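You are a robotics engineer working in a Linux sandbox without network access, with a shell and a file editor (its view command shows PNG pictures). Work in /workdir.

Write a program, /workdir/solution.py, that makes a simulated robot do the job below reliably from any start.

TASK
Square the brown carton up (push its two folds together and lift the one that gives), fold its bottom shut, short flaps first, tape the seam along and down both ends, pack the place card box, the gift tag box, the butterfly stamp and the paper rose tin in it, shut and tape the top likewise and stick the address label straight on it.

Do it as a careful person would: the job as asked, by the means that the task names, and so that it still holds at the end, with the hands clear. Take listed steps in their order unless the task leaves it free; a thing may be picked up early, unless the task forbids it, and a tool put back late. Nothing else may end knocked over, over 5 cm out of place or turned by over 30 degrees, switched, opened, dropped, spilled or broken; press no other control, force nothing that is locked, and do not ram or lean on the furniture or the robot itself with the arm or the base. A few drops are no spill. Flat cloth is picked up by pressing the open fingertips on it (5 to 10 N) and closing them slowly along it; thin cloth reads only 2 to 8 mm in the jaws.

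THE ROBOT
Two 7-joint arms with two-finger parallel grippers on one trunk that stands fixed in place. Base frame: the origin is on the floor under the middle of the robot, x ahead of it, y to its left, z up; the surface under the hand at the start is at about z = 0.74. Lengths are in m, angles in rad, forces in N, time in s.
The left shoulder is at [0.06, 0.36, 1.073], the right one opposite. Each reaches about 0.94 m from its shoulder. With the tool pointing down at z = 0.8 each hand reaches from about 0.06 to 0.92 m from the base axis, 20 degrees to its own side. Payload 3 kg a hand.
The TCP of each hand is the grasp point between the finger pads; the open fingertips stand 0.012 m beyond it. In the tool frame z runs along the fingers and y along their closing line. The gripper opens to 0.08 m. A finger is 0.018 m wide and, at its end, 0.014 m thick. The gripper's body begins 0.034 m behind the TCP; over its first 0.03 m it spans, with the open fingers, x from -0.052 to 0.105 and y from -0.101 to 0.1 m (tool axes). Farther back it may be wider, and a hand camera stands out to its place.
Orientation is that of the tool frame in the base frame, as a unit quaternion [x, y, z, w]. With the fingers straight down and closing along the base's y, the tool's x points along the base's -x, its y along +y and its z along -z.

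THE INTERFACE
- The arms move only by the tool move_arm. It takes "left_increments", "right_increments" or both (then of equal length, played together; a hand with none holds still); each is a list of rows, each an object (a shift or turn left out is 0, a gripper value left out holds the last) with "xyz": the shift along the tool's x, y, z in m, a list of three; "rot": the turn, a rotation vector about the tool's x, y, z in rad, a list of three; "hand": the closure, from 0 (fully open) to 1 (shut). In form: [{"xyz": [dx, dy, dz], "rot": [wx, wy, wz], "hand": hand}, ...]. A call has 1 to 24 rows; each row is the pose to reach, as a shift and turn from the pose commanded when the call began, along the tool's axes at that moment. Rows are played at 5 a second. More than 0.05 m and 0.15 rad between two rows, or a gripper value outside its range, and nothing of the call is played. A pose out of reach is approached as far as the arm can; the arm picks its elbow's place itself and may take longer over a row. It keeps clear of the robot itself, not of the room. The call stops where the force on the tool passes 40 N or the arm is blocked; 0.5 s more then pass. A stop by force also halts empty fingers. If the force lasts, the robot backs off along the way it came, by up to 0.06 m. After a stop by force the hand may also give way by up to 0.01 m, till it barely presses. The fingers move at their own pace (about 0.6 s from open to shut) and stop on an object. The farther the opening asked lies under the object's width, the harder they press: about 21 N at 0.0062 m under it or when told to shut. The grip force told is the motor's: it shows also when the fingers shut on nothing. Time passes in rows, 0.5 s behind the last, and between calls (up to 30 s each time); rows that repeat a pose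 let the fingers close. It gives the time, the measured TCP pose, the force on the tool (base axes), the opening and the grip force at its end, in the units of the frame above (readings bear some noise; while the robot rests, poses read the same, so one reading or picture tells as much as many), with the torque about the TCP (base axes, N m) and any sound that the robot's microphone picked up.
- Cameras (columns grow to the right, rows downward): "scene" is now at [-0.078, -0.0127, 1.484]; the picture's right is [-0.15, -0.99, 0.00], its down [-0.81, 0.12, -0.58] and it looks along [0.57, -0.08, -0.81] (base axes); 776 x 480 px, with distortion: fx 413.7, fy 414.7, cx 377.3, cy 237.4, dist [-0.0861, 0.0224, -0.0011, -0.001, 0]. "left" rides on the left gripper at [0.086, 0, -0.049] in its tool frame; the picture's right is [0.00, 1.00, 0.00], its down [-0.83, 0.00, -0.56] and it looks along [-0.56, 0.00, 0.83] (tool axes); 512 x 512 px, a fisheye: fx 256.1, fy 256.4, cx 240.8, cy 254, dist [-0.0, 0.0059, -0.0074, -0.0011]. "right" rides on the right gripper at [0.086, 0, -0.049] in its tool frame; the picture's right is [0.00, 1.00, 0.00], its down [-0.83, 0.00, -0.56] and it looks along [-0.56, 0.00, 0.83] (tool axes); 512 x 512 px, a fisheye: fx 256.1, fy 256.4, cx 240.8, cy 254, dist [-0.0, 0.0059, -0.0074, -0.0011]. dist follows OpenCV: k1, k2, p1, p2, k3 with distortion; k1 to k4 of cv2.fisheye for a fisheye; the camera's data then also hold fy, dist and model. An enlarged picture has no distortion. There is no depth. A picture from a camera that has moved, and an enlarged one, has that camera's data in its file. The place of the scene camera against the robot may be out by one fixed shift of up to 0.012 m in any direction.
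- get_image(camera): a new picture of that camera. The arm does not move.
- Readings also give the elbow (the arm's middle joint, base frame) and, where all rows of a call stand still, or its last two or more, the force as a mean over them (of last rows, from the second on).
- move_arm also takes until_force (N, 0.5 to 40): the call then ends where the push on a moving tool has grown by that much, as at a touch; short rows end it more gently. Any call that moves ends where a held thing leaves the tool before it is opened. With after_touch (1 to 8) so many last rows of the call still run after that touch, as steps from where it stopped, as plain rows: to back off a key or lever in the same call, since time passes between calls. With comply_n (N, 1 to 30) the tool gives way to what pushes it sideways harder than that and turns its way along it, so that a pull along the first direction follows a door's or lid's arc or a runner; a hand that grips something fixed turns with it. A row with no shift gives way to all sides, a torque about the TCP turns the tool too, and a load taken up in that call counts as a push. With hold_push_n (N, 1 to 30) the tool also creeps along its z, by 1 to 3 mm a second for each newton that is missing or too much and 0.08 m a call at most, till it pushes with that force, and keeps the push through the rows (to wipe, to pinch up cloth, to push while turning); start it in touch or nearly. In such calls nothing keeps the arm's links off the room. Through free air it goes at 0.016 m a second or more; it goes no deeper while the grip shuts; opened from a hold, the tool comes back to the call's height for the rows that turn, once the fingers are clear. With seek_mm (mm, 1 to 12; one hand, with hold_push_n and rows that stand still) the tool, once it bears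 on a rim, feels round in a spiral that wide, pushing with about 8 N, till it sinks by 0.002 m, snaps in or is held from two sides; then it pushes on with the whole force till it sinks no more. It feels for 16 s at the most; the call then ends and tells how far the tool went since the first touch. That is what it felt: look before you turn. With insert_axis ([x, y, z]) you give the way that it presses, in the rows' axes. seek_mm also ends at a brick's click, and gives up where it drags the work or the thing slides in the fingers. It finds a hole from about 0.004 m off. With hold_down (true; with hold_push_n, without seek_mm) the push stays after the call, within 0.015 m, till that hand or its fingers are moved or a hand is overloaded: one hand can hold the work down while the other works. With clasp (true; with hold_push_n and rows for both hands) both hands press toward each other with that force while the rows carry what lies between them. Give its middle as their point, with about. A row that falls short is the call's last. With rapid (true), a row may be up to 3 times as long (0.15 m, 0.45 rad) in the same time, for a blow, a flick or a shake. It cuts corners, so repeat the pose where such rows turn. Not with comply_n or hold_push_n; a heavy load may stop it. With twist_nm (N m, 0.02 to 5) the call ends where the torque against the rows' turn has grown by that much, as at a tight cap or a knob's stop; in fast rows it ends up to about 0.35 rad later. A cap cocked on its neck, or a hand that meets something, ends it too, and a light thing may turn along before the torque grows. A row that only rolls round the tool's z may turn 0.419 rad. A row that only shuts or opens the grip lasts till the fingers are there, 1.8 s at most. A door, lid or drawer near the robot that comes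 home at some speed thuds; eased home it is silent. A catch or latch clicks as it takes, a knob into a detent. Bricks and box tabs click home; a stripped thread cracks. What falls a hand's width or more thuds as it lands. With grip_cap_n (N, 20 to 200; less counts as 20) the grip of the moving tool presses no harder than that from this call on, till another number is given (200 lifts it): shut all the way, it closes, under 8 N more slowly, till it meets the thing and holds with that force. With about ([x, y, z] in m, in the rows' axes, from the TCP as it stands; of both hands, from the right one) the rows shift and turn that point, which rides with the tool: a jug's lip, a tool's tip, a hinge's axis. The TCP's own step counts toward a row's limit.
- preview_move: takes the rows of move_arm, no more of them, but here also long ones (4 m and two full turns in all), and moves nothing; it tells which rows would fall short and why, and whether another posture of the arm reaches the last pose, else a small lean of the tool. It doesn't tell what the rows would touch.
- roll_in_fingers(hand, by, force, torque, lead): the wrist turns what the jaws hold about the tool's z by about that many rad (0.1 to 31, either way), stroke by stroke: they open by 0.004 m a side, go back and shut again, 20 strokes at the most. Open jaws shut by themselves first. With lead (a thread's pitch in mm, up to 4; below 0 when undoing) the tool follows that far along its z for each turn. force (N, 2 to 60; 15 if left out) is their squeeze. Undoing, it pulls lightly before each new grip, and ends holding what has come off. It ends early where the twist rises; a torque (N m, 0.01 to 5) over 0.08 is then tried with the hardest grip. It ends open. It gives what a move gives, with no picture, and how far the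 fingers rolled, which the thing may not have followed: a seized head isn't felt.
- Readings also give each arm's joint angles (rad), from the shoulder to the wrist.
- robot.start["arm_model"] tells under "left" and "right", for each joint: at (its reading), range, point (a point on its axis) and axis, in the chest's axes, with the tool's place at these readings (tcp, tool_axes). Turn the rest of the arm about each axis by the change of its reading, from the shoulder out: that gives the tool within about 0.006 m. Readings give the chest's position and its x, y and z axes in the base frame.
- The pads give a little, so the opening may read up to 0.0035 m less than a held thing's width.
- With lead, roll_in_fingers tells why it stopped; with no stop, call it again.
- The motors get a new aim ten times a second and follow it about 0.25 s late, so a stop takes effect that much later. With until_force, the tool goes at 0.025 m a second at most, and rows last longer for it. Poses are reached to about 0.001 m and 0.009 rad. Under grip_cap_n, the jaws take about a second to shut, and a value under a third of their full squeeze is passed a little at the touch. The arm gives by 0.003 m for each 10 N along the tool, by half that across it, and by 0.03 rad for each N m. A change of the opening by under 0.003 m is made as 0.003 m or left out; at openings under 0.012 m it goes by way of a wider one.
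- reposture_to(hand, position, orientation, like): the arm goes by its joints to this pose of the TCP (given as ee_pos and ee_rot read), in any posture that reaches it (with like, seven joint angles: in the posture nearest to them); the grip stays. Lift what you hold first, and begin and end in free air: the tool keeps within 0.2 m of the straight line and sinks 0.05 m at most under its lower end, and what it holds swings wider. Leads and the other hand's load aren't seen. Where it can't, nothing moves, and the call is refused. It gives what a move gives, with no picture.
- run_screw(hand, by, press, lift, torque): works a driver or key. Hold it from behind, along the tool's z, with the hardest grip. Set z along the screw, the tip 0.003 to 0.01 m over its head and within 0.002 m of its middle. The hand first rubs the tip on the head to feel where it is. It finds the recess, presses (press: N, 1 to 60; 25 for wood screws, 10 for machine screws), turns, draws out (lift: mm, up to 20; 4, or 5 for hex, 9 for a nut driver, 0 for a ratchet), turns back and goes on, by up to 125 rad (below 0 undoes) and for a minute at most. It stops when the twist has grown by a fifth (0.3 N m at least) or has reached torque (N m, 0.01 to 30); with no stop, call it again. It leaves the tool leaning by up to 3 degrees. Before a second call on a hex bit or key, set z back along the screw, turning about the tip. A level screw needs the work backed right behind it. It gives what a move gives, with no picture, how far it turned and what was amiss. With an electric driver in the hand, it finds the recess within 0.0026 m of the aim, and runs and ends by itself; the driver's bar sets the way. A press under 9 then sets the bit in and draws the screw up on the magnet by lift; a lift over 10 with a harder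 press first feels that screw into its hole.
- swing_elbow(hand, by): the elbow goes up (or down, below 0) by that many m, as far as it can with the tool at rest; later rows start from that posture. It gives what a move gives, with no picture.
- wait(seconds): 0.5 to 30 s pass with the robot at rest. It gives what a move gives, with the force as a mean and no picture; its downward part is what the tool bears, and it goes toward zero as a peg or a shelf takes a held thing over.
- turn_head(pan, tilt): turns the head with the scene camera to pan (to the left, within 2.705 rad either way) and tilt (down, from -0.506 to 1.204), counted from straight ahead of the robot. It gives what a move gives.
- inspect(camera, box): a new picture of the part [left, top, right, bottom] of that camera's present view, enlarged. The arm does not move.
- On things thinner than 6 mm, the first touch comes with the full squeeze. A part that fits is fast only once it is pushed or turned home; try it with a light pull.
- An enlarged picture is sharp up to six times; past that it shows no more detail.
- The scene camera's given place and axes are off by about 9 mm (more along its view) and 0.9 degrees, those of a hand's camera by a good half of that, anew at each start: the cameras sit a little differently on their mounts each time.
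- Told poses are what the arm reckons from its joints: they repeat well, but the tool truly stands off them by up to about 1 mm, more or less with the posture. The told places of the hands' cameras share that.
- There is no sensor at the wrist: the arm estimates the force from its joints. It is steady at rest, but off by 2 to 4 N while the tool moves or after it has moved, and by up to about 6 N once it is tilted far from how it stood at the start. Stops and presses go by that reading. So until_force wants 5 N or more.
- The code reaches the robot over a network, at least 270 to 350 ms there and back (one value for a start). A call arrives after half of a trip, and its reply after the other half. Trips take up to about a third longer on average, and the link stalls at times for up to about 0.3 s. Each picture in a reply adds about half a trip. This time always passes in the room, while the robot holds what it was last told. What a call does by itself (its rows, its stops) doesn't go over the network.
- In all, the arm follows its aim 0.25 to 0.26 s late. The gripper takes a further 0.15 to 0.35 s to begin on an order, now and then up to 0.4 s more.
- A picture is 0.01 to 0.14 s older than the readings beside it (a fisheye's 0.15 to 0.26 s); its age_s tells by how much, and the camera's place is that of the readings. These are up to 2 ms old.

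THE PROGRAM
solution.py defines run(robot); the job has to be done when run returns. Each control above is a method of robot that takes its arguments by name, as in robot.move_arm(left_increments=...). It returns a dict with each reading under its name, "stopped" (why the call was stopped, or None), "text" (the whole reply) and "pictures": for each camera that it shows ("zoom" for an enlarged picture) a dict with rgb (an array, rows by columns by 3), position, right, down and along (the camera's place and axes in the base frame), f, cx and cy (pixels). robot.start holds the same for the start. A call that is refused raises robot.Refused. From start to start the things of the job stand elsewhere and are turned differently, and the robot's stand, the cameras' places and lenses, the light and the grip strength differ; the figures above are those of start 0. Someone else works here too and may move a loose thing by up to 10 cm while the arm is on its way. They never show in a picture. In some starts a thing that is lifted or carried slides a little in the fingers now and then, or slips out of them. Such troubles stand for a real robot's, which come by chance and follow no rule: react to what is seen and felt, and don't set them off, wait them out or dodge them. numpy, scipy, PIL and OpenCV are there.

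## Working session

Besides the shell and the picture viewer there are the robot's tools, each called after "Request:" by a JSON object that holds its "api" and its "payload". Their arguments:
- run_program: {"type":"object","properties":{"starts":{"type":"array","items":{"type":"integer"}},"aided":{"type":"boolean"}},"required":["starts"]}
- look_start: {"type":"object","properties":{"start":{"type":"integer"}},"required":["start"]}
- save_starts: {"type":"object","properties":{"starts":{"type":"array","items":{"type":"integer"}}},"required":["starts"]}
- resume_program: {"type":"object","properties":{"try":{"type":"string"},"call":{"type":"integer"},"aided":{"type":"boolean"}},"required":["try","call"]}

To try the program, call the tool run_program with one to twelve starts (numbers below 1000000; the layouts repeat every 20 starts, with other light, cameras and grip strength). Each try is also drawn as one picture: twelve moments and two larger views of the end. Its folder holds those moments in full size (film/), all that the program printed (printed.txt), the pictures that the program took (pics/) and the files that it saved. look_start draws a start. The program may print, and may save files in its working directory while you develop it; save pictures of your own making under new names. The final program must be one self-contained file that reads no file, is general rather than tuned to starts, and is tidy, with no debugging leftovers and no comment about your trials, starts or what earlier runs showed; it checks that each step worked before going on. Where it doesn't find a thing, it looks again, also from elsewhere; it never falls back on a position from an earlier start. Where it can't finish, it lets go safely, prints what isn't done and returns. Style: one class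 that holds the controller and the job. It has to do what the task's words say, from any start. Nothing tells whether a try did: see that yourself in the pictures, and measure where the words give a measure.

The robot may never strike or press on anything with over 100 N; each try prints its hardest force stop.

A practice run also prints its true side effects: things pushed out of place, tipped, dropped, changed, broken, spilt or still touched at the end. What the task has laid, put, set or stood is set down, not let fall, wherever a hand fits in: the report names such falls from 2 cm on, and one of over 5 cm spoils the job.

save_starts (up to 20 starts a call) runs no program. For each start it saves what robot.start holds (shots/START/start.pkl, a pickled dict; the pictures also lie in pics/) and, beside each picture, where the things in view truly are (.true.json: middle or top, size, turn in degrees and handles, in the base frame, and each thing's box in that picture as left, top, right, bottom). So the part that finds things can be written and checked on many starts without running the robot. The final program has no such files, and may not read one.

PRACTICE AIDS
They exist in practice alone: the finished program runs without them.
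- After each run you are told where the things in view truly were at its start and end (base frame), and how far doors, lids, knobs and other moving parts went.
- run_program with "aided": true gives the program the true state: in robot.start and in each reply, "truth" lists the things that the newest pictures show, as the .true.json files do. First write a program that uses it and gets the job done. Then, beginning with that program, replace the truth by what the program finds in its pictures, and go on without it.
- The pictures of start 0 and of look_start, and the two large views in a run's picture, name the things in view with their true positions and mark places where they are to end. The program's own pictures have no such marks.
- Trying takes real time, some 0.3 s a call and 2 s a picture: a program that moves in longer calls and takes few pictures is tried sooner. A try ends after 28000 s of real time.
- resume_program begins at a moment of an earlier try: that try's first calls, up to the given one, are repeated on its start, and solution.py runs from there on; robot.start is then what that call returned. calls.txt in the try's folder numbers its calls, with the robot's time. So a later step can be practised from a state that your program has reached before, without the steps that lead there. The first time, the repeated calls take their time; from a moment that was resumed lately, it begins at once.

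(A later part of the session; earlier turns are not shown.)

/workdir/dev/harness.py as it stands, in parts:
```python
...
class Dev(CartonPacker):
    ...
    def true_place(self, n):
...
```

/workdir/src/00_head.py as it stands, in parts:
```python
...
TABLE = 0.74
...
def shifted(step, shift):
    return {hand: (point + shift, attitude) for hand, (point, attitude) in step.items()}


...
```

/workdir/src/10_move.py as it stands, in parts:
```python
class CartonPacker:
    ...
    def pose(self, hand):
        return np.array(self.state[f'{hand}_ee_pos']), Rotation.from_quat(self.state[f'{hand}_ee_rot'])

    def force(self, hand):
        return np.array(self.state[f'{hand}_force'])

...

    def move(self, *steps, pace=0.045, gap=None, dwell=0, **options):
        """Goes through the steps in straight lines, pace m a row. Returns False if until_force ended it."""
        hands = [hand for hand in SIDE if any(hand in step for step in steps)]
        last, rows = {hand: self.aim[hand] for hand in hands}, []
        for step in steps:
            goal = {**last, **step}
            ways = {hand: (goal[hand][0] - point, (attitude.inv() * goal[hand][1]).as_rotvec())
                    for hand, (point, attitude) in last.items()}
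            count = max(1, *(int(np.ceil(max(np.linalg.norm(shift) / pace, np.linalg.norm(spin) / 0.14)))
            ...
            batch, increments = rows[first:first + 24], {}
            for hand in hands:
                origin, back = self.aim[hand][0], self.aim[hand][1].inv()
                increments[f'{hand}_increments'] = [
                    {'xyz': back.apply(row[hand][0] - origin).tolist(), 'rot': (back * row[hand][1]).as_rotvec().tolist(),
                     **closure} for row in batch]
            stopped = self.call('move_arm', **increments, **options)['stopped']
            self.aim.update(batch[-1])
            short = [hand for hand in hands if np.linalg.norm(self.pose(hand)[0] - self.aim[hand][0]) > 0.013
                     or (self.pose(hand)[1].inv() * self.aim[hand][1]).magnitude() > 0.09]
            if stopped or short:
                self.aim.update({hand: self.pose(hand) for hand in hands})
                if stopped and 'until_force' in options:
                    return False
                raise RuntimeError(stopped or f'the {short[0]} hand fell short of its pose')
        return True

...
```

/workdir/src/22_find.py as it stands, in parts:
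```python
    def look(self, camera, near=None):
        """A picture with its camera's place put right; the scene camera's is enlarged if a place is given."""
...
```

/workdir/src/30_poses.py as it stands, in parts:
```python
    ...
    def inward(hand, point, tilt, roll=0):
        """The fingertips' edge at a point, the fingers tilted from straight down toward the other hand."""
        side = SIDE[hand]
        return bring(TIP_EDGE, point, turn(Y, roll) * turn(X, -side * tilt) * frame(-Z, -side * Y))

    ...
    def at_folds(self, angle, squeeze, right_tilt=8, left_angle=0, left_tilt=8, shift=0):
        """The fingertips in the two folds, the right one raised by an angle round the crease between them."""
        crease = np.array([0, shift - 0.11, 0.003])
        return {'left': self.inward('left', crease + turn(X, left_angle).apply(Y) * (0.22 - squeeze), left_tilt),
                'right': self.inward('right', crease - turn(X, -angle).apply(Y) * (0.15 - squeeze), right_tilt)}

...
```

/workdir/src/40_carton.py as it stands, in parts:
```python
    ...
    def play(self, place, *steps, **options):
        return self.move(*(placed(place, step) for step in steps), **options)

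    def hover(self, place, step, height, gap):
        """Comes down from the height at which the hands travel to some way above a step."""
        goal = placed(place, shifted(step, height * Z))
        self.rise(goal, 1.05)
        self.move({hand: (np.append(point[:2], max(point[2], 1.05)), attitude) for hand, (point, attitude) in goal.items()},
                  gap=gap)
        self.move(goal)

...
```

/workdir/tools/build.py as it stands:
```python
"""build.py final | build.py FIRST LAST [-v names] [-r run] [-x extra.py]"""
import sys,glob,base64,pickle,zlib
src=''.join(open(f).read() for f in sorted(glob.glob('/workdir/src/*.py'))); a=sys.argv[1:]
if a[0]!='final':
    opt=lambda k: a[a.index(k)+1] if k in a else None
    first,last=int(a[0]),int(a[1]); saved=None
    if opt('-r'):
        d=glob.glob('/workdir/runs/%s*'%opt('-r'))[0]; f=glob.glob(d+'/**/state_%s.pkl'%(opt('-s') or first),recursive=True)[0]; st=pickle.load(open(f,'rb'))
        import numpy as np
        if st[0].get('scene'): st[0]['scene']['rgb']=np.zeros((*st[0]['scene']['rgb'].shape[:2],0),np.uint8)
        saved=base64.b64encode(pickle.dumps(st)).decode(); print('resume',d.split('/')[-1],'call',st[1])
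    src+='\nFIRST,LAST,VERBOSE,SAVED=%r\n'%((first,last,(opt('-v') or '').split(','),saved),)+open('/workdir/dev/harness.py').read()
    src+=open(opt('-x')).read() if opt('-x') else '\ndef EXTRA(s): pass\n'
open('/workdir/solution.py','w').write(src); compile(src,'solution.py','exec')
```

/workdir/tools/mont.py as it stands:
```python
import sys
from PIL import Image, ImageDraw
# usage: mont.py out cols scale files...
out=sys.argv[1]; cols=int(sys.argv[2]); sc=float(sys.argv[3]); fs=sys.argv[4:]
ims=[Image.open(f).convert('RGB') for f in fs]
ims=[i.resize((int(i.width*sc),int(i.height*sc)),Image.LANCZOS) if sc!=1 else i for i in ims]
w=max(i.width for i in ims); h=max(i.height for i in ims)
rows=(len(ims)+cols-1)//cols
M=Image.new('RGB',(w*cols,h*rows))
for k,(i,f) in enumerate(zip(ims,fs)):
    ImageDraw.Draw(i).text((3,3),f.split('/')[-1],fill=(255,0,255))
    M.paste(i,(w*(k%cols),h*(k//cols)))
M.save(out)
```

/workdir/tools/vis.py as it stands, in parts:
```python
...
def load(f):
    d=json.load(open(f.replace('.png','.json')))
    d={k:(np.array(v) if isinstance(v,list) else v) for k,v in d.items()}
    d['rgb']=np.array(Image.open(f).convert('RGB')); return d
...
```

Request:
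{"api": "run_program", "payload": {"starts": [7], "aided": true}}

```text
start 7: the program ran to its end; ended at 72 s after 38 calls; force stops 1, the hardest at 48 N; side effects: none; picture: runs/054_start7/film.png
truly, at the start (base frame, m): brown carton middle [0.51, 0.07, 0.742], turned -90.0 degrees; place card box middle [0.523, 0.368, 0.762], turned 101.0 degrees; brown carton inside top [0.465, 0.07, 0.818], turned -90.0 degrees; gift tag box middle [0.502, 0.46, 0.76], turned 101.0 degrees; butterfly stamp middle [0.653, 0.393, 0.759], turned 106.0 degrees; paper rose tin middle [0.635, 0.486, 0.762], turned 101.0 degrees; address label middle [0.544, -0.435, 0.815], turned -90.0 degrees; carton leaflet middle [0.83, -0.02, 0.873], turned -90.0 degrees; brown carton back top flap middle [0.599, -0.08, 0.751], turned to 0.0 degrees (shut 90.0, open 0.0); brown carton back wall middle [0.51, -0.08, 0.751], turned to 178.0 degrees (shut 90.0, open 0.0); red parcel tape gun middle [0.53, -0.29, 0.769], turned 0.0 degrees; order board middle [0.575, 0.426, 0.743], turned 101.0 degrees; brown carton front top flap middle [0.599, 0.07, 0.742], turned to 0.0 degrees (shut 90.0, open 0.0); brown carton back bottom flap middle [0.421, -0.08, 0.751], turned to 0.0 degrees (shut 90.0, open 0.0); brown carton left top flap middle [0.595, 0.105, 0.748], turned to 0.0 degrees (shut 90.0, open 0.0); brown carton left bottom flap middle [0.425, 0.105, 0.748], turned to 0.0 degrees (shut 90.0, open 0.0)
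truly, at the end (base frame, m): brown carton middle [0.514, 0.086, 0.742], turned -92.0 degrees; place card box middle [0.523, 0.368, 0.762], turned 101.0 degrees; brown carton inside top [0.47, 0.087, 0.818], turned -92.0 degrees; gift tag box middle [0.502, 0.46, 0.76], turned 101.0 degrees; butterfly stamp middle [0.653, 0.393, 0.759], turned 106.0 degrees; paper rose tin middle [0.635, 0.486, 0.762], turned 101.0 degrees; address label middle [0.544, -0.435, 0.815], turned -90.0 degrees; brown carton left wall middle [0.515, 0.121, 0.749], turned to 2.9 degrees (shut 90.0, open 0.0); brown carton left bottom flap middle [0.43, 0.124, 0.749], turned to 0.0 degrees (shut 90.0, open 0.0); brown carton left top flap middle [0.6, 0.119, 0.749], turned to 0.1 degrees (shut 90.0, open 0.0); brown carton back wall middle [0.51, -0.064, 0.753], turned to 177.1 degrees (shut 90.0, open 0.0); brown carton right bottom flap middle [0.424, -0.096, 0.746], turned to 0.1 degrees (shut 90.0, open 0.0); brown carton front bottom flap middle [0.425, 0.089, 0.742], turned to 0.1 degrees (shut 90.0, open 0.0); brown carton front top flap middle [0.603, 0.083, 0.742], turned to 0.1 degrees (shut 90.0, open 0.0); red parcel tape gun middle [0.53, -0.29, 0.769], turned 0.0 degrees; brown carton back bottom flap middle [0.421, -0.061, 0.753], turned to 0.1 degrees (shut 90.0, open 0.0)
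truly, parts that move: brown carton back top flap turns from 90 (shut) to 0 (open) degrees: 0 at the start, 0 to 0 on the way, 0 at the end; brown carton back wall turns from 90 (shut) to 0 (open) degrees: 178 at the start, 177.1 to 178 on the way, 177.1 at the end; brown carton front top flap turns from 90 (shut) to 0 (open) degrees: 0 at the start, 0 to 0.1 on the way, 0.1 at the end; brown carton back bottom flap turns from 90 (shut) to 0 (open) degrees: 0 at the start, 0 to 0.1 on the way, 0.1 at the end; brown carton left top flap turns from 90 (shut) to 0 (open) degrees: 0 at the start, 0 to 0.1 on the way, 0.1 at the end; brown carton left bottom flap turns from 90 (shut) to 0 (open) degrees: 0 at the start, 0 to 0 on the way, 0 at the end; brown carton left wall turns from 90 (shut) to 0 (open) degrees: 2 at the start, 2 to 2.9 on the way, 2.9 at the end; brown carton right wall turns from 90 (shut) to 0 (open) degrees: 2 at the start, 2 to 2 on the way, 2 at the end
 True score 0.43/0.43 moved [-5.6  0.6  0.1] err leafle 5.6 -3.8 -0.2
  #19 see feeder True score 0.68/0.68 moved [ 0.  -3.4  0.2] err feeder -1.7 4.7 -1.1
  #19 see table edge True score 1.00/1.00 moved [-5.3 12.5  0.4] err 
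== 1 find the things: call 19 t 35   flat c 0.9 -2.8 -0.7 | gun 0.6 -0.2 0.4 | feeder -0.7 0.9 0.4 | board -0.3 -1.0 0.1 | leafle 5.6 -3.8 -0.2 |  | place  -0.4 -0.9 0.5 | gift t -0.4 -1.9 0.1 | butter -1.8 -0.3 0.6 | paper  -1.5 -1.7 0.0 | label -0.7 0.9 0.4
  #23 see flat carton True score 0.42/0.40 moved [-7.2 -0.3  3.3] err flat c -6.3 -3.1 2.6
  #24 slide_flat:626 l[-0.2 -0.3 -0.6] 0.000 r[-0.5  0.3  2.8] 0.000 
  #25 slide_flat:627 l[-1.8  0.7  7. ] 0.000 r[-3.9 -0.5 13.4] 0.000 
  #26 slide_flat:628 l[ 1.  -4.4  4.6] 0.000 r[ 0.6 -3.4 12.3] 0.000 
  #27 slide_flat:629 l[ 1.6 -0.3 -1.6] 0.000 r[0.4 1.  1.9] 0.000 
  #28 see flat carton True score 0.38/0.39 moved [ 6.9 -4.7 -1.6] err flat c -1.2 -6.5 1.7
  #32 see flat carton True score 0.60/0.60 moved [ 0.6  2.8 -0.2] err flat c -0.6 -3.7 1.5
  #33 square_up:638 l[-0.5 -1.4 -0.8] 0.049 r[-0.3  1.4  1.1] 0.048 
  #34 square_up:639 l[ 1.2 -0.9  1.4] 0.049 r[-0.4  1.1  0.8] 0.048 
  #35 square_up:640 l[ 3.  23.2  0. ] 0.049 r[ -0.5 -21.5   1.8] 0.048 
  #36 square_up:641 l[ 2.7 17.8 -1.5] 0.049 r[ -1.7 -19.7   4. ] 0.048 
  #37 square_up:642 l[ 1.9  0.4 -0.1] 0.049 r[-0.4  4.1  1.5] 0.048 
FAILED at call 37
  File "solution.py", line 642, in square_up
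    self.play(place, *steps[6:], pace=0.01)
    ~~~~~~~~~^^^^^^^^^^^^^^^^^^^^^^^^^^^^^^
  File "solution.py", line 585, in play
    return self.move(*(placed(place, step) for step in steps), **options)
           ~~~~~~~~~^^^^^^^^^^^^^^^^^^^^^^^^^^^^^^^^^^^^^^^^^^^^^^^^^^^^^
  File "solution.py", line 225, in move
    raise RuntimeError(stopped or f'the {short[0]} hand fell short of its pose')
RuntimeError: stopped in row 6 (right hand): the force on the tool passed its limit at 48 N (the readings are from after the stop); the commanded pose is now the measured one

left [0.518 0.22  0.761] [ 1.9  0.4 -0.1] [-0.86  0.83  0.89  2.44  0.15  0.22  1.26]
right [ 0.5   -0.161  0.86 ] [-0.4  4.1  1.5] [-0.02  0.2   0.42  2.51  0.65  0.39  1.4 ]
time_s: 71.8
left_ee_pos: [0.5176, 0.2195, 0.761]
left_ee_rot: [-0.656, 0.682, -0.225, -0.232]
left_force: [1.9, 0.4, -0.1]
left_ft_torque: [-0.23, -0.01, 0.11]
left_finger_gap: 0.0486
left_gripper_force: 0.0
left_joint angles: [-0.855, 0.833, 0.894, 2.44, 0.152, 0.216, 1.26]
left_elbow: [0.2849, 0.
```

```bash
cd /workdir; ls runs/054_start7 runs/054_start7/pics | tr '\n' ' '; python3 tools/mont.py /tmp/m.png 2 0.9 $(ls runs/054_start7/pics/*.png | tail -5 | head -1) $(ls runs/054_start7/pics/*.png | tail -4 | head -1) $(ls runs/054_start7/pics/*.png | tail -2)
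```

```text
runs/054_start7: calls.txt film film.png pics printed.txt solution.py state_1.pkl  runs/054_start7/pics: 000_left.json 000_left.png 000_right.json 000_right.png 000_scene.json 000_scene.png 009_scene.json 009_scene.png 012_left.json 012_left.png 013_left.json 013_left.png 014_right.json 014_right.png 015_right.json 015_right.png 018_right.json 018_right.png 023_scene.json 023_scene.png 024_scene.json 024_scene.png 029_zoom.json 029_zoom.png 035_zoom.json 035_zoom.png 040_zoom.json 040_zoom.png 048_scene.json 048_scene.png 
```

View /tmp/m.png

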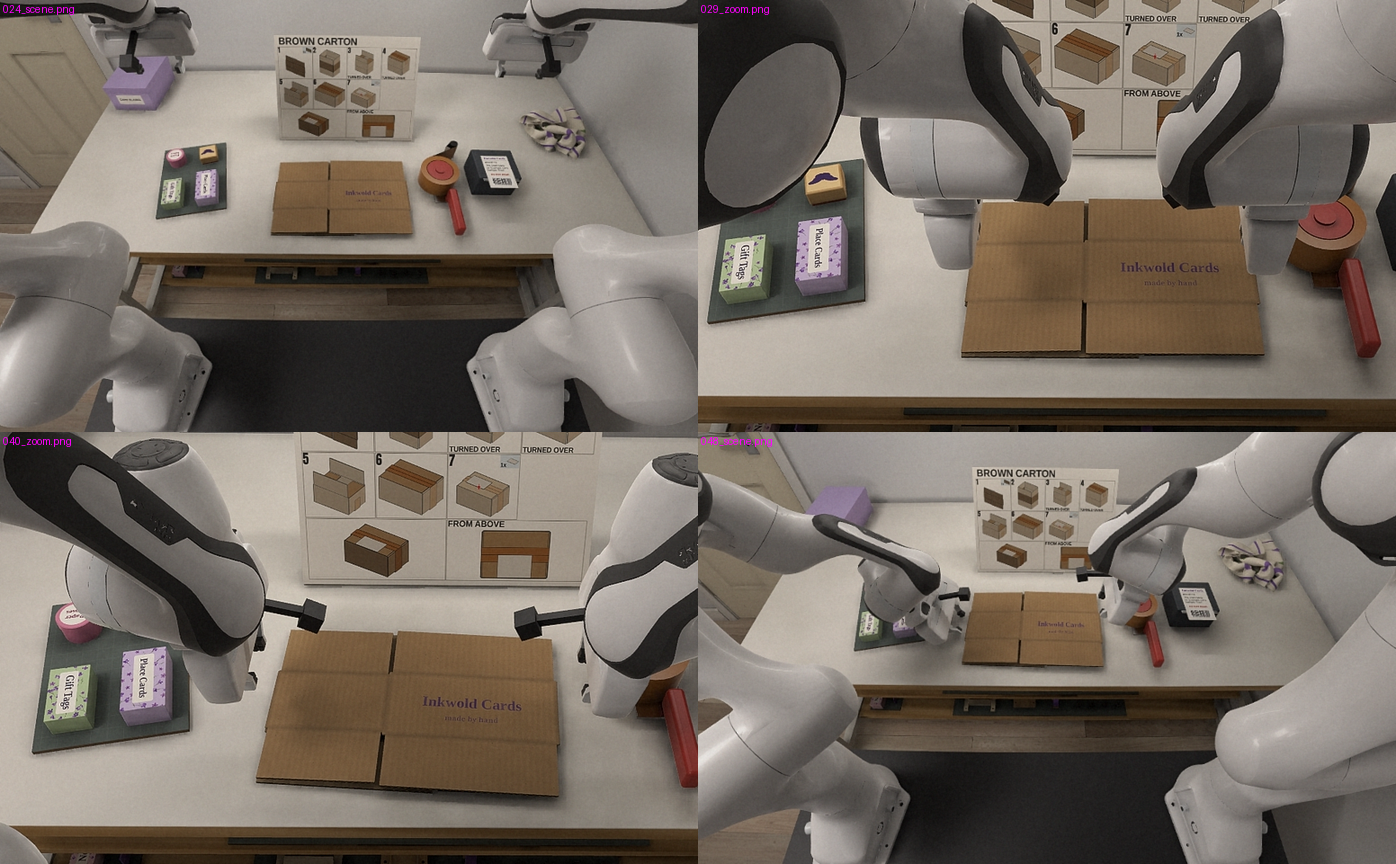

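```bash
cd /workdir; cut -c1-250 runs/017_start7/printed.txt | head -8; grep -n "truly\|wall" runs/017_start7/printed.txt | head -3 | cut -c1-100; for r in 010 011 012 013 014 015; do echo $r; cut -c1-230 runs/${r}_*/printed.txt | sed -E 's/(bbf|btf|fbf|ftf|lbf|ltf|rbf|rtf) [-0-9.]+ \|? ?//g' | head -7; done; cat dev/e7.py | head -30
```

```text
push L [-1.3 25.9  0.2] R [  0.  -24.2   1.2] eR [ 0.4 -9.8 -0.8] t 10.1 C [0.51, 0.07, 0.742] yaw -90.0 tilt 0 | bbf 0 | btf 0 | bw 178 | fbf 0 | ftf 0 | lbf 0 | ltf 0 | lw 2
30 L [ 0.3  8.  -2.2] R [ 0.2 -6.4  1.6] eR [ 0.5 -1.8  0.3] t 14.5 C [0.51, 0.07, 0.742] yaw -90.0 tilt 0 | bbf 0 | btf 0 | bw 150.1 | fbf 0 | ftf 0 | lbf 0 | ltf 0 | lw 29.9
40 L [ 1.2  5.5 -1.6] R [ 0.1 -6.6  3.9] eR [ 0.4 -2.1  0.4] t 15.9 C [0.51, 0.06, 0.748] yaw -90.0 tilt 3 | bbf 0 | btf 0 | bw 137.7 | fbf 0 | ftf 0.1 | lbf 0 | ltf 0 | lw 42.3
52 L [ 2.   5.7 -1. ] R [ 0.1 -4.8  3.9] eR [ 0.4 -2.4  0.7] t 17.3 C [0.509, 0.045, 0.754] yaw -90.0 tilt 6 | bbf 0 | btf 0 | bw 122.6 | fbf 0 | ftf 0.1 | lbf 0 | ltf 0 | lw 57.4
65 L [ 1.3  5.1 -0.2] R [-0.1 -3.2  5.2] eR [ 0.5 -1.8  1.6] t 18.8 C [0.51, 0.03, 0.758] yaw -90.0 tilt 8 | bbf 0 | btf 0 | bw 107.4 | fbf 0 | ftf 0.1 | lbf 0 | ltf 0 | lw 72.6
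78 L [-0.6  6.4 -0.7] R [ 0.7 -2.7  5.9] eR [ 0.9 -1.2  1.9] t 20.2 C [0.51, 0.02, 0.76] yaw -90.0 tilt 9 | bbf 0 | btf 0 | bw 93.3 | fbf 0 | ftf 0.1 | lbf 0 | ltf 0 | lw 86.6
92 L [-0.4  3.1 -0.2] R [ 2.2 -0.8  7.6] eR [ 1.  -0.1  2.5] t 21.8 C [0.51, 0.02, 0.76] yaw -90.0 tilt 9 | bbf 0 | btf 0 | bw 78.6 | fbf 0 | ftf 0.1 | lbf 0 | ltf 0 | lw 101.4
left off L [ 1.6 -1.1 -1.7] R [ 0.7 -0.2  8.4] eR [0.3 0.9 2.5] t 24.5 C [0.509, 0.019, 0.742] yaw -90.0 tilt 0 | bbf 0.1 | btf 0.1 | bw 86.9 | fbf 0.1 | ftf 0 | lbf 0 | ltf 0 | lw 93.1 | rbf -0
010
   STOP stopped in row 4 (right hand): the force on the tool passed its limit at 40 N (the readings are from after the stop); the commanded pose is now the measured one
time_s: 7.6
left_ee_pos: [0.3776, 0.3835, 1.0494]
left_ee_rot: [0.0, 1.0, 0.0, 0.0]
left_force: [0.6, -0.4, -2.4]
left_mean force: [0.61, -0.38, -2.38]
left_ft_torque: [-0.03, -0.11, -0.02]
011
 r t 8.1 p [ 0.6093 -0.3541  0.9776] e [ 0.3 -0.1  0.6] F [-1.1, 0.1, 2.1] gap 0.048 q [ 0.06  0.12 -0.05  2.18  0.    0.84 -3.04]
   STOP stopped in row 6 (right hand): the force on the tool passed its limit at 40 N (the readings are from after the stop); the commanded pose is now the measured one
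 r t 12.0 p [ 0.6091 -0.3538  0.7838] e [0. 0. 0.] F [0.2, 0.1, 1.2] gap 0.048 q [ 0.05  0.55 -0.04  2.42 -0.02 -0.27 -3.09]
27.4 0.0218
gripped red parcel tape gun [0.657, -0.336, 0.769] 0.0 0 [[0.563, -0.353, 0.769]]
lifted red parcel tape gun [0.656, -0.337, 0.916] 0.0 3 [[0.562, -0.354, 0.92]]
 r t 22.6 p [ 0.6095 -0.1166  1.0506] e [-1.2 -0.5  1.5] F [0.7, -0.8, -0.8] gap 0.0218 q [ 1.95  0.65 -1.5   2.21  2.86  0.27 -2.67]
012
 r t 22.2 p [ 0.6359 -0.031   1.0569] e [-1.9  0.1  2.5] F [0.6, 1.8, -4.7] gap 0.0218 q [ 1.76  0.58 -1.27  2.03  2.85  0.31 -2.59]
 l t 26.2 p [0.5239 0.1934 1.013 ] e [-1.1 -0.4  0. ] F [-0.4, 0.1, -0.7] gap 0.08 q [-0.46 -0.26  0.67  2.6   1.69  0.78  0.98]
 r t 26.2 p [ 0.6362 -0.0313  1.0567] e [-1.6 -0.2  2.3] F [1.1, -0.6, -4.4] gap 0.0218 q [ 1.76  0.58 -1.27  2.02  2.85  0.3  -2.59]
up [0.669, -0.045, 1.017] -32.0 97 [[0.637, -0.016, 1.102]]
 l t 30.9 p [0.5797 0.0988 0.8445] e [-0.3  0.2  1.5] F [-1.3, -1.4, -0.2] gap 0.08 q [-0.24  0.53  0.65  2.2   2.11  0.39  0.3 ]
 r t 30.9 p [ 0.6376 -0.031   0.9627] e [-0.2  0.1  2.3] F [2.3, 0.9, -4.6] gap 0.0218 q [ 1.84  1.2  -1.34  2.1   2.86  0.55 -2.02]
above F [2.3, 0.9, -4.6] e [-0.2  0.1  2.3] 0.0218  tops so far: 1, the hardest at 40 N [0.67, -0.045, 0.923] -32.0 97 [[0.638, -0.015, 1.007]]
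013
 r t 22.5 p [ 0.6111 -0.0319  1.0563] e [-1.7 -0.8  1.9] F [0.8, 1.0, -2.4] gap 0.0218 q [ 1.74  0.45 -1.2   2.    2.86  0.1  -2.69]
 l t 26.5 p [0.4988 0.1937 1.0131] e [-1.2 -0.1  0.1] F [0.3, -1.1, 0.5] gap 0.08 q [-0.47 -0.35  0.69  2.67  1.71  0.83  1.  ]
 r t 26.5 p [ 0.6114 -0.0317  1.0563] e [-1.4 -0.6  1.9] F [2.0, -1.8, -4.0] gap 0.0218 q [ 1.74  0.45 -1.2   2.    2.85  0.1  -2.69]
up [0.639, -0.049, 1.014] -58.0 90 [[0.618, -0.014, 1.1]]
 l t 31.4 p [0.5544 0.0985 0.8434] e [-0.6 -0.1  0.4] F [0.4, -1.2, 0.4] gap 0.08 q [-0.28  0.5   0.69  2.26  2.19  0.41  0.22]
 r t 31.4 p [ 0.6128 -0.0313  0.9629] e [ 0.  -0.2  2.5] F [0.2, 0.9, -5.2] gap 0.0218 q [ 1.78  0.84 -1.22  2.08  2.8   0.34 -2.3 ]
above F [-0.5, 0.7, -5.9] e [-0.6  0.6  2.4] 0.0218  tops so far: 1, the hardest at 40 N [0.64, -0.048, 0.921] -58.0 90 [[0.619, -0.013, 1.006]]
014
above F [0.3, -0.5, -4.9] e [-0.1  0.6  1.8] tops 
press F [-1.0, 0.0, 2.9] e [-0.8 -0.   4.1] tops 
roll F [-1.8, -0.1, 2.1] e [-0.4 -0.2  4. ] tops 
up F [-0.6, 0.3, -5.8] e [-0.8  0.6  2. ] tops 
above F [1.4, 0.4, -5.8] e [-0.6  0.6  1.9] tops 
press F [-0.2, -1.8, 4.2] e [ 0.3 -0.8  5.5] tops 
roll F [0.8, -1.0, 9.0] e [-0.1 -0.2  6.3] tops 
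015
push L [-2.  25.4  1.4] R [  0.  -23.8   2.9] eR [  0.9 -10.    0.5] t 10.8 C [0.51, 0.07, 0.742] yaw -90.0 tilt 0 | bw 178 | lw 2
30 L [-0.7  6.9  0.2] R [-0.1 -6.2  1.3] eR [ 0.2 -2.7  0.4] t 15.2 C [0.51, 0.069, 0.742] yaw -90.0 tilt 0 | bw 150.1 | lw 29.9
40 L [-3.1  0.4  9.6] R [-1.  -2.5  1.1] eR [ 0.6 -1.1  1.6] t 17.0 C [0.51, 0.071, 0.745] yaw -90.0 tilt 1 | bw 138.6 | lw 41.4
50 L [-2.1  3.7 12.4] R [-1.2 -2.5  0.8] eR [ 0.5 -1.1  1.7] t 18.5 C [0.51, 0.072, 0.746] yaw -90.0 tilt 1 | bw 127.5 | lw 52.5
60 L [-2.8  4.2 13. ] R [-1.1 -3.4  2.9] eR [ 0.  -0.6  1.7] t 20.2 C [0.51, 0.072, 0.746] yaw -90.0 tilt 2 | bw 115.2 | lw 64.8
66 L [-2.7  4.  13.4] R [-0.8 -3.7  4.8] eR [ 0.7 -1.6  2.5] t 21.4 C [0.51, 0.072, 0.746] yaw -90.0 tilt 2 | bw 109.4 | lw 70.6
left off L [ 0.7 -0.9 -2.9] R [-0.3  0.6  1.3] eR [ 0.5 -0.2  0.6] t 24.4 C [0.51, 0.152, 0.742] yaw -90.0 tilt 0 | bw 161.9 | lw 18.1 | rw 18.1
def run(robot):
    s=Base(robot)
    E=np.array([0.0088,0,0.0123]); F=np.array([0,0,0.0123])
    cx=0.51; yl=0.18; yr=-0.19
    def L(y,z,t=8):
        Rl=turn(X,-t)*frame(-Z,x=-Y); return (np.array([cx,y,z])-Rl.apply(E),Rl)
    def R(y,z,t=8,e=E):
        Rr=turn(X,t)*frame(-Z,x=Y); return (np.array([cx,y,z])-Rr.apply(e),Rr)
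    s.path(left=[([cx,0.3,1.0],L(0,0)[1]),L(yl+0.01,0.8)],right=[([cx,-0.3,1.05],DOWN),R(yr-0.008,0.9)],hand={'left':0.4,'right':0.4})
    zl,zr=0.743,0.7485
    s.path(left=[L(yl+0.008,zl)],right=[R(yr-0.008,zr)],step=0.02)
    s.snap()
    def rep(tag): print(tag,'L',s.force('left'),'R',s.force('right'),'eR',np.round((s.pose('right')[0]-s.cmd['right'][0])*1e3,1),end=''); s.carton()
    def arc(a,d=0,t=8,out=0,e=E):
        A=np.radians(a); return R(-0.04-(0.15+out)*np.cos(A)+d,0.743+(0.15+out)*np.sin(A),t,e)
    s.path(left=[L(yl-0.01,zl)],right=[R(yr+0.01,zr)],step=0.005); rep('push')
    s.path(left=[L(yl-d,zl) for d in (0.01,0.007,0.004,0.002)],right=[arc(a,d) for a,d in ((6,0.01),(12,0.007),(20,0.004),(30,0.002))],step=0.005); rep(30)
    s.path(left=[L(yl,0.7445,25)],right=[arc(40,0.001,45,0,E*0.7+F*0.3)],step=0.01); rep(40)
    s.path(left=[L(yl,0.7455,35)],right=[arc(50,0,40,-0.001,E*0.3+F*0.7)],step=0.01); rep(50)
    s.path(right=[arc(60,0,30,-0.002,F)],step=0.01); rep(60)
    s.path(right=[arc(66,0,24,-0.003,F)],step=0.01); rep(66)
    s.snap()
    s.path(left=[L(yl+0.03,0.79,35),L(yl+0.2,0.95,20)]); rep('left off')
    for a in (75,90,105,120,135):
        s.path(right=[arc(a-7,0,max(0,97-a),-0.003,F),arc(a,0,max(0,90-a),-0.003,F)],step=0.01); rep(a)
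    s.snap()
    for a in (120,105,90,75,60):
        s.path(right=[arc(a+7,0,0,0.004,F),arc(a,0,0,0.008,F)],step=0.01); rep(a)
    s.by('right',[0,-0.05,0.1])
    s.note(robot.wait(seconds=5)); rep('wait')
```

```bash
cd /workdir; cat > dev/x1.py <<'E'
def EXTRA(s):
    def wall(): return s.truth['brown carton left wall']['now'] if 'brown carton left wall' in s.truth else 180-s.truth['brown carton back wall']['now']
    s.hover(s.places['flat carton'], s.at_folds(2.1,-0.008), 0.07, 0.048); s.look('scene')
    for dl,dr,tilt in TRIALS:
        place=s.true_place('flat carton'); place[2]=TABLE
        def st(a,q):
            d=s.at_folds(a,q,tilt,0,tilt); return {'left':(d['left'][0]+dl*1e-3*Z,d['left'][1]),'right':(d['right'][0]+dr*1e-3*Z,d['right'][1])}
        s.play(place,shifted(st(2.1,-0.006),0.02*Z)); s.play(place,st(2.1,-0.006),pace=0.008); s.play(place,st(2.1,0.005),pace=0.005); out=''
        w0=wall()
        for q in (0.005,0.007,0.009,0.011,0.013,0.0148):
            s.play(place,st(7,q),pace=0.005); out+=' %.0fN:%.1f'%((s.force('left')[1]-s.force('right')[1])/2,wall())
            if wall()>4.5: break
        s.play(place,st(2.1,0.003),pace=0.005); s.play(place,st(2.1,-0.006),pace=0.005); s.play(place,shifted(st(2.1,-0.006),0.02*Z))
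        print(dl,dr,tilt,'from',w0,out)
        if wall()>2.05:
            p={'right':s.inward('right',(0,-0.22,0.04),0)}; s.play(place,p); s.play(place,shifted(p,-0.031*Z),pace=0.006); s.play(place,p)
TRIALS=[(1.5,1.5,8),(-1.5,-1.5,8),(1.5,-1.5,8),(-1.5,1.5,8),(0,0,8),(0,-1,8),(0,1,8),(-1,0,8),(1,0,8),(0,0,20),(-1.5,-1.5,20),(0,-3,20),(0,0,3)]
E
python3 tools/build.py 1 1 -r 054 -x dev/x1.py
```

```text
resume 054_start7 call 19
```

Request:
{"api": "resume_program", "payload": {"try": "054_start7", "call": 19, "aided": true}}

```text
start 7: the program ran to its end; ended at 80 s after 34 calls; force stops 1, the hardest at 40 N; side effects: none; picture: runs/055_start7/film.png
truly, at the start (base frame, m): brown carton middle [0.51, 0.07, 0.742], turned -90.0 degrees; place card box middle [0.523, 0.368, 0.762], turned 101.0 degrees; brown carton inside top [0.465, 0.07, 0.818], turned -90.0 degrees; gift tag box middle [0.502, 0.46, 0.76], turned 101.0 degrees; butterfly stamp middle [0.653, 0.393, 0.759], turned 106.0 degrees; paper rose tin middle [0.635, 0.486, 0.762], turned 101.0 degrees; address label middle [0.544, -0.435, 0.815], turned -90.0 degrees; carton leaflet middle [0.83, -0.02, 0.873], turned -90.0 degrees; brown carton back top flap middle [0.599, -0.08, 0.751], turned to 0.0 degrees (shut 90.0, open 0.0); brown carton back wall middle [0.51, -0.08, 0.751], turned to 178.0 degrees (shut 90.0, open 0.0); red parcel tape gun middle [0.53, -0.29, 0.769], turned 0.0 degrees; order board middle [0.575, 0.426, 0.743], turned 101.0 degrees; brown carton front top flap middle [0.599, 0.07, 0.742], turned to 0.0 degrees (shut 90.0, open 0.0); brown carton back bottom flap middle [0.421, -0.08, 0.751], turned to 0.0 degrees (shut 90.0, open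 0.0); brown carton left top flap middle [0.595, 0.105, 0.748], turned to 0.0 degrees (shut 90.0, open 0.0); brown carton left bottom flap middle [0.425, 0.105, 0.748], turned to 0.0 degrees (shut 90.0, open 0.0)
truly, at the end (base frame, m): brown carton middle [0.51, 0.055, 0.742], turned -90.0 degrees; place card box middle [0.523, 0.368, 0.762], turned 101.0 degrees; brown carton inside top [0.466, 0.055, 0.818], turned -90.0 degrees; gift tag box middle [0.502, 0.46, 0.76], turned 101.0 degrees; butterfly stamp middle [0.653, 0.393, 0.759], turned 106.0 degrees; paper rose tin middle [0.635, 0.486, 0.762], turned 101.0 degrees; address label middle [0.544, -0.435, 0.815], turned -90.0 degrees; brown carton left wall middle [0.51, 0.09, 0.748], turned to 2.0 degrees (shut 90.0, open 0.0); red parcel tape gun middle [0.53, -0.306, 0.769], turned -1.0 degrees; brown carton left top flap middle [0.595, 0.09, 0.748], turned to 0.0 degrees (shut 90.0, open 0.0); brown carton left bottom flap middle [0.425, 0.09, 0.748], turned to 0.0 degrees (shut 90.0, open 0.0); brown carton back wall middle [0.511, -0.095, 0.751], turned to 178.0 degrees (shut 90.0, open 0.0); brown carton back bottom flap middle [0.422, -0.095, 0.751], turned to 0.0 degrees (shut 90.0, open 0.0); brown carton front top flap middle [0.599, 0.055, 0.742], turned to 0.0 degrees (shut 90.0, open 0.0); brown carton front bottom flap middle [0.421, 0.055, 0.742], turned to 0.0 degrees (shut 90.0, open 0.0); brown carton back top flap middle [0.6, -0.095, 0.751], turned to 0.0 degrees (shut 90.0, open 0.0)
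truly, parts that move: brown carton back top flap turns from 90 (shut) to 0 (open) degrees: 0 at the start, 0 to 0 on the way, 0 at the end; brown carton back wall turns from 90 (shut) to 0 (open) degrees: 178 at the start, 173.8 to 178 on the way, 178 at the end; brown carton front top flap turns from 90 (shut) to 0 (open) degrees: 0 at the start, 0 to 0 on the way, 0 at the end; brown carton back bottom flap turns from 90 (shut) to 0 (open) degrees: 0 at the start, 0 to 0 on the way, 0 at the end; brown carton left top flap turns from 90 (shut) to 0 (open) degrees: 0 at the start, 0 to 0 on the way, 0 at the end; brown carton left bottom flap turns from 90 (shut) to 0 (open) degrees: 0 at the start, 0 to 0 on the way, 0 at the end; brown carton left wall turns from 90 (shut) to 0 (open) degrees: 2 at the start, 2 to 6.2 on the way, 2 at the end; brown carton front bottom flap turns from 90 (shut) to 0 (open) degrees: 0 at the start, 0 to 0 on the way, 0 at the end
1.5 1.5 8 from 2.0  0N:2.0 0N:2.0 1N:2.0 1N:2.0 1N:2.0 1N:2.0
-1.5 -1.5 8 from 2.0  11N:6.2
1.5 -1.5 8 from 2.0  12N:2.0 14N:6.2
FAILED at call 52
  File "solution.py", line 831, in EXTRA
    s.play(place,shifted(st(2.1,-0.006),0.02*Z)); s.play(place,st(2.1,-0.006),pace=0.008); s.play(place,st(2.1,0.005),pace=0.005); out=''
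                                                  ~~~~~~^^^^^^^^^^^^^^^^^^^^^^^^^^^^^^^^^
  File "solution.py", line 585, in play
    return self.move(*(placed(place, step) for step in steps), **options)
           ~~~~~~~~~^^^^^^^^^^^^^^^^^^^^^^^^^^^^^^^^^^^^^^^^^^^^^^^^^^^^^
  File "solution.py", line 225, in move
    raise RuntimeError(stopped or f'the {short[0]} hand fell short of its pose')
RuntimeError: stopped in row 3 (left hand): the force on the tool passed its limit at 40 N (the readings are from after the stop); the commanded pose is now the measured one

left [0.51  0.181 0.754] [ 1.5 -2.1 -0.5] [-2.03 -0.64  2.51  2.32  1.2   0.51  1.03]
right [ 0.51  -0.221  0.763] [0.4 1.4 1. ] [-2.07 -0.59  2.47  2.37  1.18  0.52  0.96]
time_s: 79.6
left_ee_pos: [0.5105, 0.1815, 0.7536]
left_ee_rot: [-0.705, 0.705, -0.048, -0.048]
left_force: [1.5, -2.1, -0.5]
left_ft_torque: [0.09, 0.17, -0.01]
left_finger_gap: 0.0479
left_gripper_force: 0.1
left_joint angles: [-2.03, -0.637, 2.506, 2.318, 1.196, 0.511, 1.035]
left_elbow: [0.211,
```

```bash
cd /workdir; sed -i 's/^TRIALS=.*/TRIALS=[(0.5,-4.5,8),(0.5,-3.5,8),(0.5,-2.5,8),(0.5,-1.5,8),(0.5,-0.5,8),(2.5,-2.5,8),(3.5,-2.5,8),(-1,-2.5,3),(0.5,-2.5,3),(0.5,-3.5,3),(0.5,-2,8)]/' dev/x1.py; python3 tools/build.py 1 1 -r 054 -x dev/x1.py
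```

```text
resume 054_start7 call 19
```

Request:
{"api": "resume_program", "payload": {"try": "054_start7", "call": 19, "aided": true}}

```text
start 7: the program ran to its end; ended at 54 s after 13 calls; force stops 0; side effects: carton is still touched; carton right is still touched; carton left is still touched; picture: runs/056_start7/film.png
truly, at the start (base frame, m): brown carton middle [0.51, 0.07, 0.742], turned -90.0 degrees; place card box middle [0.523, 0.368, 0.762], turned 101.0 degrees; brown carton inside top [0.465, 0.07, 0.818], turned -90.0 degrees; gift tag box middle [0.502, 0.46, 0.76], turned 101.0 degrees; butterfly stamp middle [0.653, 0.393, 0.759], turned 106.0 degrees; paper rose tin middle [0.635, 0.486, 0.762], turned 101.0 degrees; address label middle [0.544, -0.435, 0.815], turned -90.0 degrees; carton leaflet middle [0.83, -0.02, 0.873], turned -90.0 degrees; brown carton back top flap middle [0.599, -0.08, 0.751], turned to 0.0 degrees (shut 90.0, open 0.0); brown carton back wall middle [0.51, -0.08, 0.751], turned to 178.0 degrees (shut 90.0, open 0.0); red parcel tape gun middle [0.53, -0.29, 0.769], turned 0.0 degrees; order board middle [0.575, 0.426, 0.743], turned 101.0 degrees; brown carton front top flap middle [0.599, 0.07, 0.742], turned to 0.0 degrees (shut 90.0, open 0.0); brown carton back bottom flap middle [0.421, -0.08, 0.751], turned to 0.0 degrees (shut 90.0, open 0.0); brown carton left top flap middle [0.595, 0.105, 0.748], turned to 0.0 degrees (shut 90.0, open 0.0); brown carton left bottom flap middle [0.425, 0.105, 0.748], turned to 0.0 degrees (shut 90.0, open 0.0)
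truly, at the end (base frame, m): brown carton middle [0.511, 0.071, 0.745], turned -90.0 degrees; place card box middle [0.523, 0.368, 0.762], turned 101.0 degrees; brown carton inside top [0.466, 0.073, 0.822], turned -90.0 degrees; gift tag box middle [0.502, 0.46, 0.76], turned 101.0 degrees; butterfly stamp middle [0.653, 0.393, 0.759], turned 106.0 degrees; paper rose tin middle [0.635, 0.486, 0.762], turned 101.0 degrees; brown carton left wall middle [0.511, 0.106, 0.751], turned to 2.0 degrees (shut 90.0, open 0.0); red parcel tape gun middle [0.53, -0.292, 0.769], turned 0.0 degrees; brown carton left top flap middle [0.596, 0.106, 0.751], turned to 0.0 degrees (shut 90.0, open 0.0); brown carton back wall middle [0.511, -0.079, 0.759], turned to 178.0 degrees (shut 90.0, open 0.0); brown carton left bottom flap middle [0.426, 0.106, 0.751], turned to 0.0 degrees (shut 90.0, open 0.0); brown carton front top flap middle [0.599, 0.071, 0.745], turned to 0.0 degrees (shut 90.0, open 0.0); brown carton back bottom flap middle [0.422, -0.079, 0.759], turned to 0.0 degrees (shut 90.0, open 0.0); brown carton back top flap middle [0.599, -0.079, 0.759], turned to 0.0 degrees (shut 90.0, open 0.0); brown carton front bottom flap middle [0.422, 0.071, 0.745], turned to 0.0 degrees (shut 90.0, open 0.0); order board middle [0.575, 0.426, 0.743], turned 101.0 degrees
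truly, parts that move: brown carton back top flap turns from 90 (shut) to 0 (open) degrees: 0 at the start, 0 to 0 on the way, 0 at the end; brown carton back wall turns from 90 (shut) to 0 (open) degrees: 178 at the start, 178 to 178 on the way, 178 at the end; brown carton front top flap turns from 90 (shut) to 0 (open) degrees: 0 at the start, 0 to 0 on the way, 0 at the end; brown carton back bottom flap turns from 90 (shut) to 0 (open) degrees: 0 at the start, 0 to 0 on the way, 0 at the end; brown carton left top flap turns from 90 (shut) to 0 (open) degrees: 0 at the start, 0 to 0 on the way, 0 at the end; brown carton left bottom flap turns from 90 (shut) to 0 (open) degrees: 0 at the start, 0 to 0 on the way, 0 at the end; brown carton right top flap turns from 90 (shut) to 0 (open) degrees: -0 at the start, -0 to -0 on the way, -0 at the end; brown carton right wall turns from 90 (shut) to 0 (open) degrees: 2 at the start, 2 to 2 on the way, 2 at the end
FAILED at call 31
  File "solution.py", line 834, in EXTRA
    s.play(place,st(7,q),pace=0.005); out+=' %.0fN:%.1f'%((s.force('left')[1]-s.force('right')[1])/2,wall())
    ~~~~~~^^^^^^^^^^^^^^^^^^^^^^^^^^
  File "solution.py", line 585, in play
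    return self.move(*(placed(place, step) for step in steps), **options)
           ~~~~~~~~~^^^^^^^^^^^^^^^^^^^^^^^^^^^^^^^^^^^^^^^^^^^^^^^^^^^^^
  File "solution.py", line 225, in move
    raise RuntimeError(stopped or f'the {short[0]} hand fell short of its pose')
RuntimeError: the left hand fell short of its pose

left [0.512 0.191 0.754] [-1.6 28.2  1.9] [-2.03 -0.64  2.49  2.32  1.18  0.52  1.04]
right [ 0.51  -0.199  0.766] [ -0.8 -28.1   1.7] [-2.01 -0.6   2.46  2.35  1.16  0.52  1.03]
time_s: 52.9
left_ee_pos: [0.5118, 0.1907, 0.7536]
left_ee_rot: [0.707, -0.705, 0.041, 0.044]
left_force: [-1.6, 28.2, 1.9]
left_ft_torque: [-0.03, -0.04, -0.42]
left_finger_gap: 0.0479
left_gripper_force: 0.9
left_joint angles: [-2.026, -0.642, 2.489, 2.321, 1.18, 0.517, 1.04]
left_elbow: [0.211, 0
```

```bash
cd /workdir; python3 - <<'E'
s=open('src/10_move.py').read()
s=s.replace("""            short = [hand for hand in hands if np.linalg.norm(self.pose(hand)[0] - self.aim[hand][0]) > 0.013
                     or (self.pose(hand)[1].inv() * self.aim[hand][1]).magnitude() > 0.09]
""","""            short = [hand for hand in hands if not self.arrived(hand)]
""")
s=s.replace("""    def move(self,""","""    def arrived(self, hand):
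        \"\"\"Whether the hand is at its aim, allowing for how far the arm gives under load.\"\"\"
        (point, attitude), (aim, aimed) = self.pose(hand), self.aim[hand]
        return (np.linalg.norm(point - aim) < 0.006 + np.linalg.norm(self.force(hand)) / 2200
                and (attitude.inv() * aimed).magnitude() < 0.08)

    def move(self,""")
open('src/10_move.py','w').write(s)
E
sed -i 's/^TRIALS=\[(0.5,-4.5,8),/TRIALS=[/; s/,0.013,0.0148)/,0.013)/' dev/x1.py; python3 tools/build.py 1 1 -r 054 -x dev/x1.py
```

```text
resume 054_start7 call 19
```

Request:
{"api": "resume_program", "payload": {"try": "054_start7", "call": 19, "aided": true}}

```text
start 7: the program ran to its end; ended at 153 s after 90 calls; force stops 0; side effects: none; picture: runs/057_start7/film.png
truly, at the start (base frame, m): brown carton middle [0.51, 0.07, 0.742], turned -90.0 degrees; place card box middle [0.523, 0.368, 0.762], turned 101.0 degrees; brown carton inside top [0.465, 0.07, 0.818], turned -90.0 degrees; gift tag box middle [0.502, 0.46, 0.76], turned 101.0 degrees; butterfly stamp middle [0.653, 0.393, 0.759], turned 106.0 degrees; paper rose tin middle [0.635, 0.486, 0.762], turned 101.0 degrees; address label middle [0.544, -0.435, 0.815], turned -90.0 degrees; carton leaflet middle [0.83, -0.02, 0.873], turned -90.0 degrees; brown carton back top flap middle [0.599, -0.08, 0.751], turned to 0.0 degrees (shut 90.0, open 0.0); brown carton back wall middle [0.51, -0.08, 0.751], turned to 178.0 degrees (shut 90.0, open 0.0); red parcel tape gun middle [0.53, -0.29, 0.769], turned 0.0 degrees; order board middle [0.575, 0.426, 0.743], turned 101.0 degrees; brown carton front top flap middle [0.599, 0.07, 0.742], turned to 0.0 degrees (shut 90.0,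 open 0.0); brown carton back bottom flap middle [0.421, -0.08, 0.751], turned to 0.0 degrees (shut 90.0, open 0.0); brown carton left top flap middle [0.595, 0.105, 0.748], turned to 0.0 degrees (shut 90.0, open 0.0); brown carton left bottom flap middle [0.425, 0.105, 0.748], turned to 0.0 degrees (shut 90.0, open 0.0)
truly, at the end (base frame, m): brown carton middle [0.512, 0.046, 0.742], turned -90.0 degrees; place card box middle [0.523, 0.368, 0.762], turned 101.0 degrees; brown carton inside top [0.468, 0.046, 0.818], turned -90.0 degrees; gift tag box middle [0.502, 0.46, 0.76], turned 101.0 degrees; butterfly stamp middle [0.653, 0.393, 0.759], turned 106.0 degrees; paper rose tin middle [0.635, 0.486, 0.762], turned 101.0 degrees; address label middle [0.544, -0.435, 0.815], turned -90.0 degrees; red parcel tape gun middle [0.531, -0.313, 0.769], turned -1.0 degrees; brown carton left wall middle [0.512, 0.081, 0.748], turned to 2.0 degrees (shut 90.0, open 0.0); brown carton left top flap middle [0.597, 0.082, 0.748], turned to 0.0 degrees (shut 90.0, open 0.0); brown carton left bottom flap middle [0.427, 0.081, 0.748], turned to 0.0 degrees (shut 90.0, open 0.0); brown carton back wall middle [0.513, -0.104, 0.751], turned to 178.0 degrees (shut 90.0, open 0.0); brown carton back bottom flap middle [0.424, -0.104, 0.751], turned to 0.1 degrees (shut 90.0, open 0.0); brown carton front top flap middle [0.601, 0.047, 0.742], turned to 0.1 degrees (shut 90.0, open 0.0); brown carton front bottom flap middle [0.423, 0.046, 0.742], turned to 0.1 degrees (shut 90.0, open 0.0); brown carton back top flap middle [0.602, -0.103, 0.751], turned to 0.1 degrees (shut 90.0, open 0.0)
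truly, parts that move: brown carton back top flap turns from 90 (shut) to 0 (open) degrees: 0 at the start, 0 to 0.1 on the way, 0.1 at the end; brown carton back wall turns from 90 (shut) to 0 (open) degrees: 178 at the start, 173.4 to 178 on the way, 178 at the end; brown carton front top flap turns from 90 (shut) to 0 (open) degrees: 0 at the start, 0 to 0.1 on the way, 0.1 at the end; brown carton back bottom flap turns from 90 (shut) to 0 (open) degrees: 0 at the start, 0 to 0.1 on the way, 0.1 at the end; brown carton left top flap turns from 90 (shut) to 0 (open) degrees: 0 at the start, 0 to 0 on the way, 0 at the end; brown carton left bottom flap turns from 90 (shut) to 0 (open) degrees: 0 at the start, 0 to 0 on the way, 0 at the end; brown carton right top flap turns from 90 (shut) to 0 (open) degrees: -0 at the start, -0 to 0.1 on the way, 0.1 at the end; brown carton right wall turns from 90 (shut) to 0 (open) degrees: 2 at the start, 2 to 6.6 on the way, 2 at the end
0.5 -3.5 8 from 2.0  10N:5.6
0.5 -2.5 8 from 2.0  11N:6.0
0.5 -1.5 8 from 2.0  10N:6.4
0.5 -0.5 8 from 2.0  10N:2.1 13N:6.6
2.5 -2.5 8 from 2.0  11N:2.0 15N:6.3
3.5 -2.5 8 from 2.0  4N:2.0 8N:2.1 8N:2.1 7N:2.2 9N:2.2
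-1 -2.5 3 from 2.0  11N:2.1 15N:4.9
0.5 -2.5 3 from 2.0  9N:2.0 -1N:2.0 -1N:2.0 -1N:2.0 -1N:2.0
0.5 -3.5 3 from 2.0  -1N:2.0 -0N:2.0 -0N:2.0 -1N:2.0 -0N:2.0
0.5 -2 8 from 2.0  10N:2.0 13N:6.5
```

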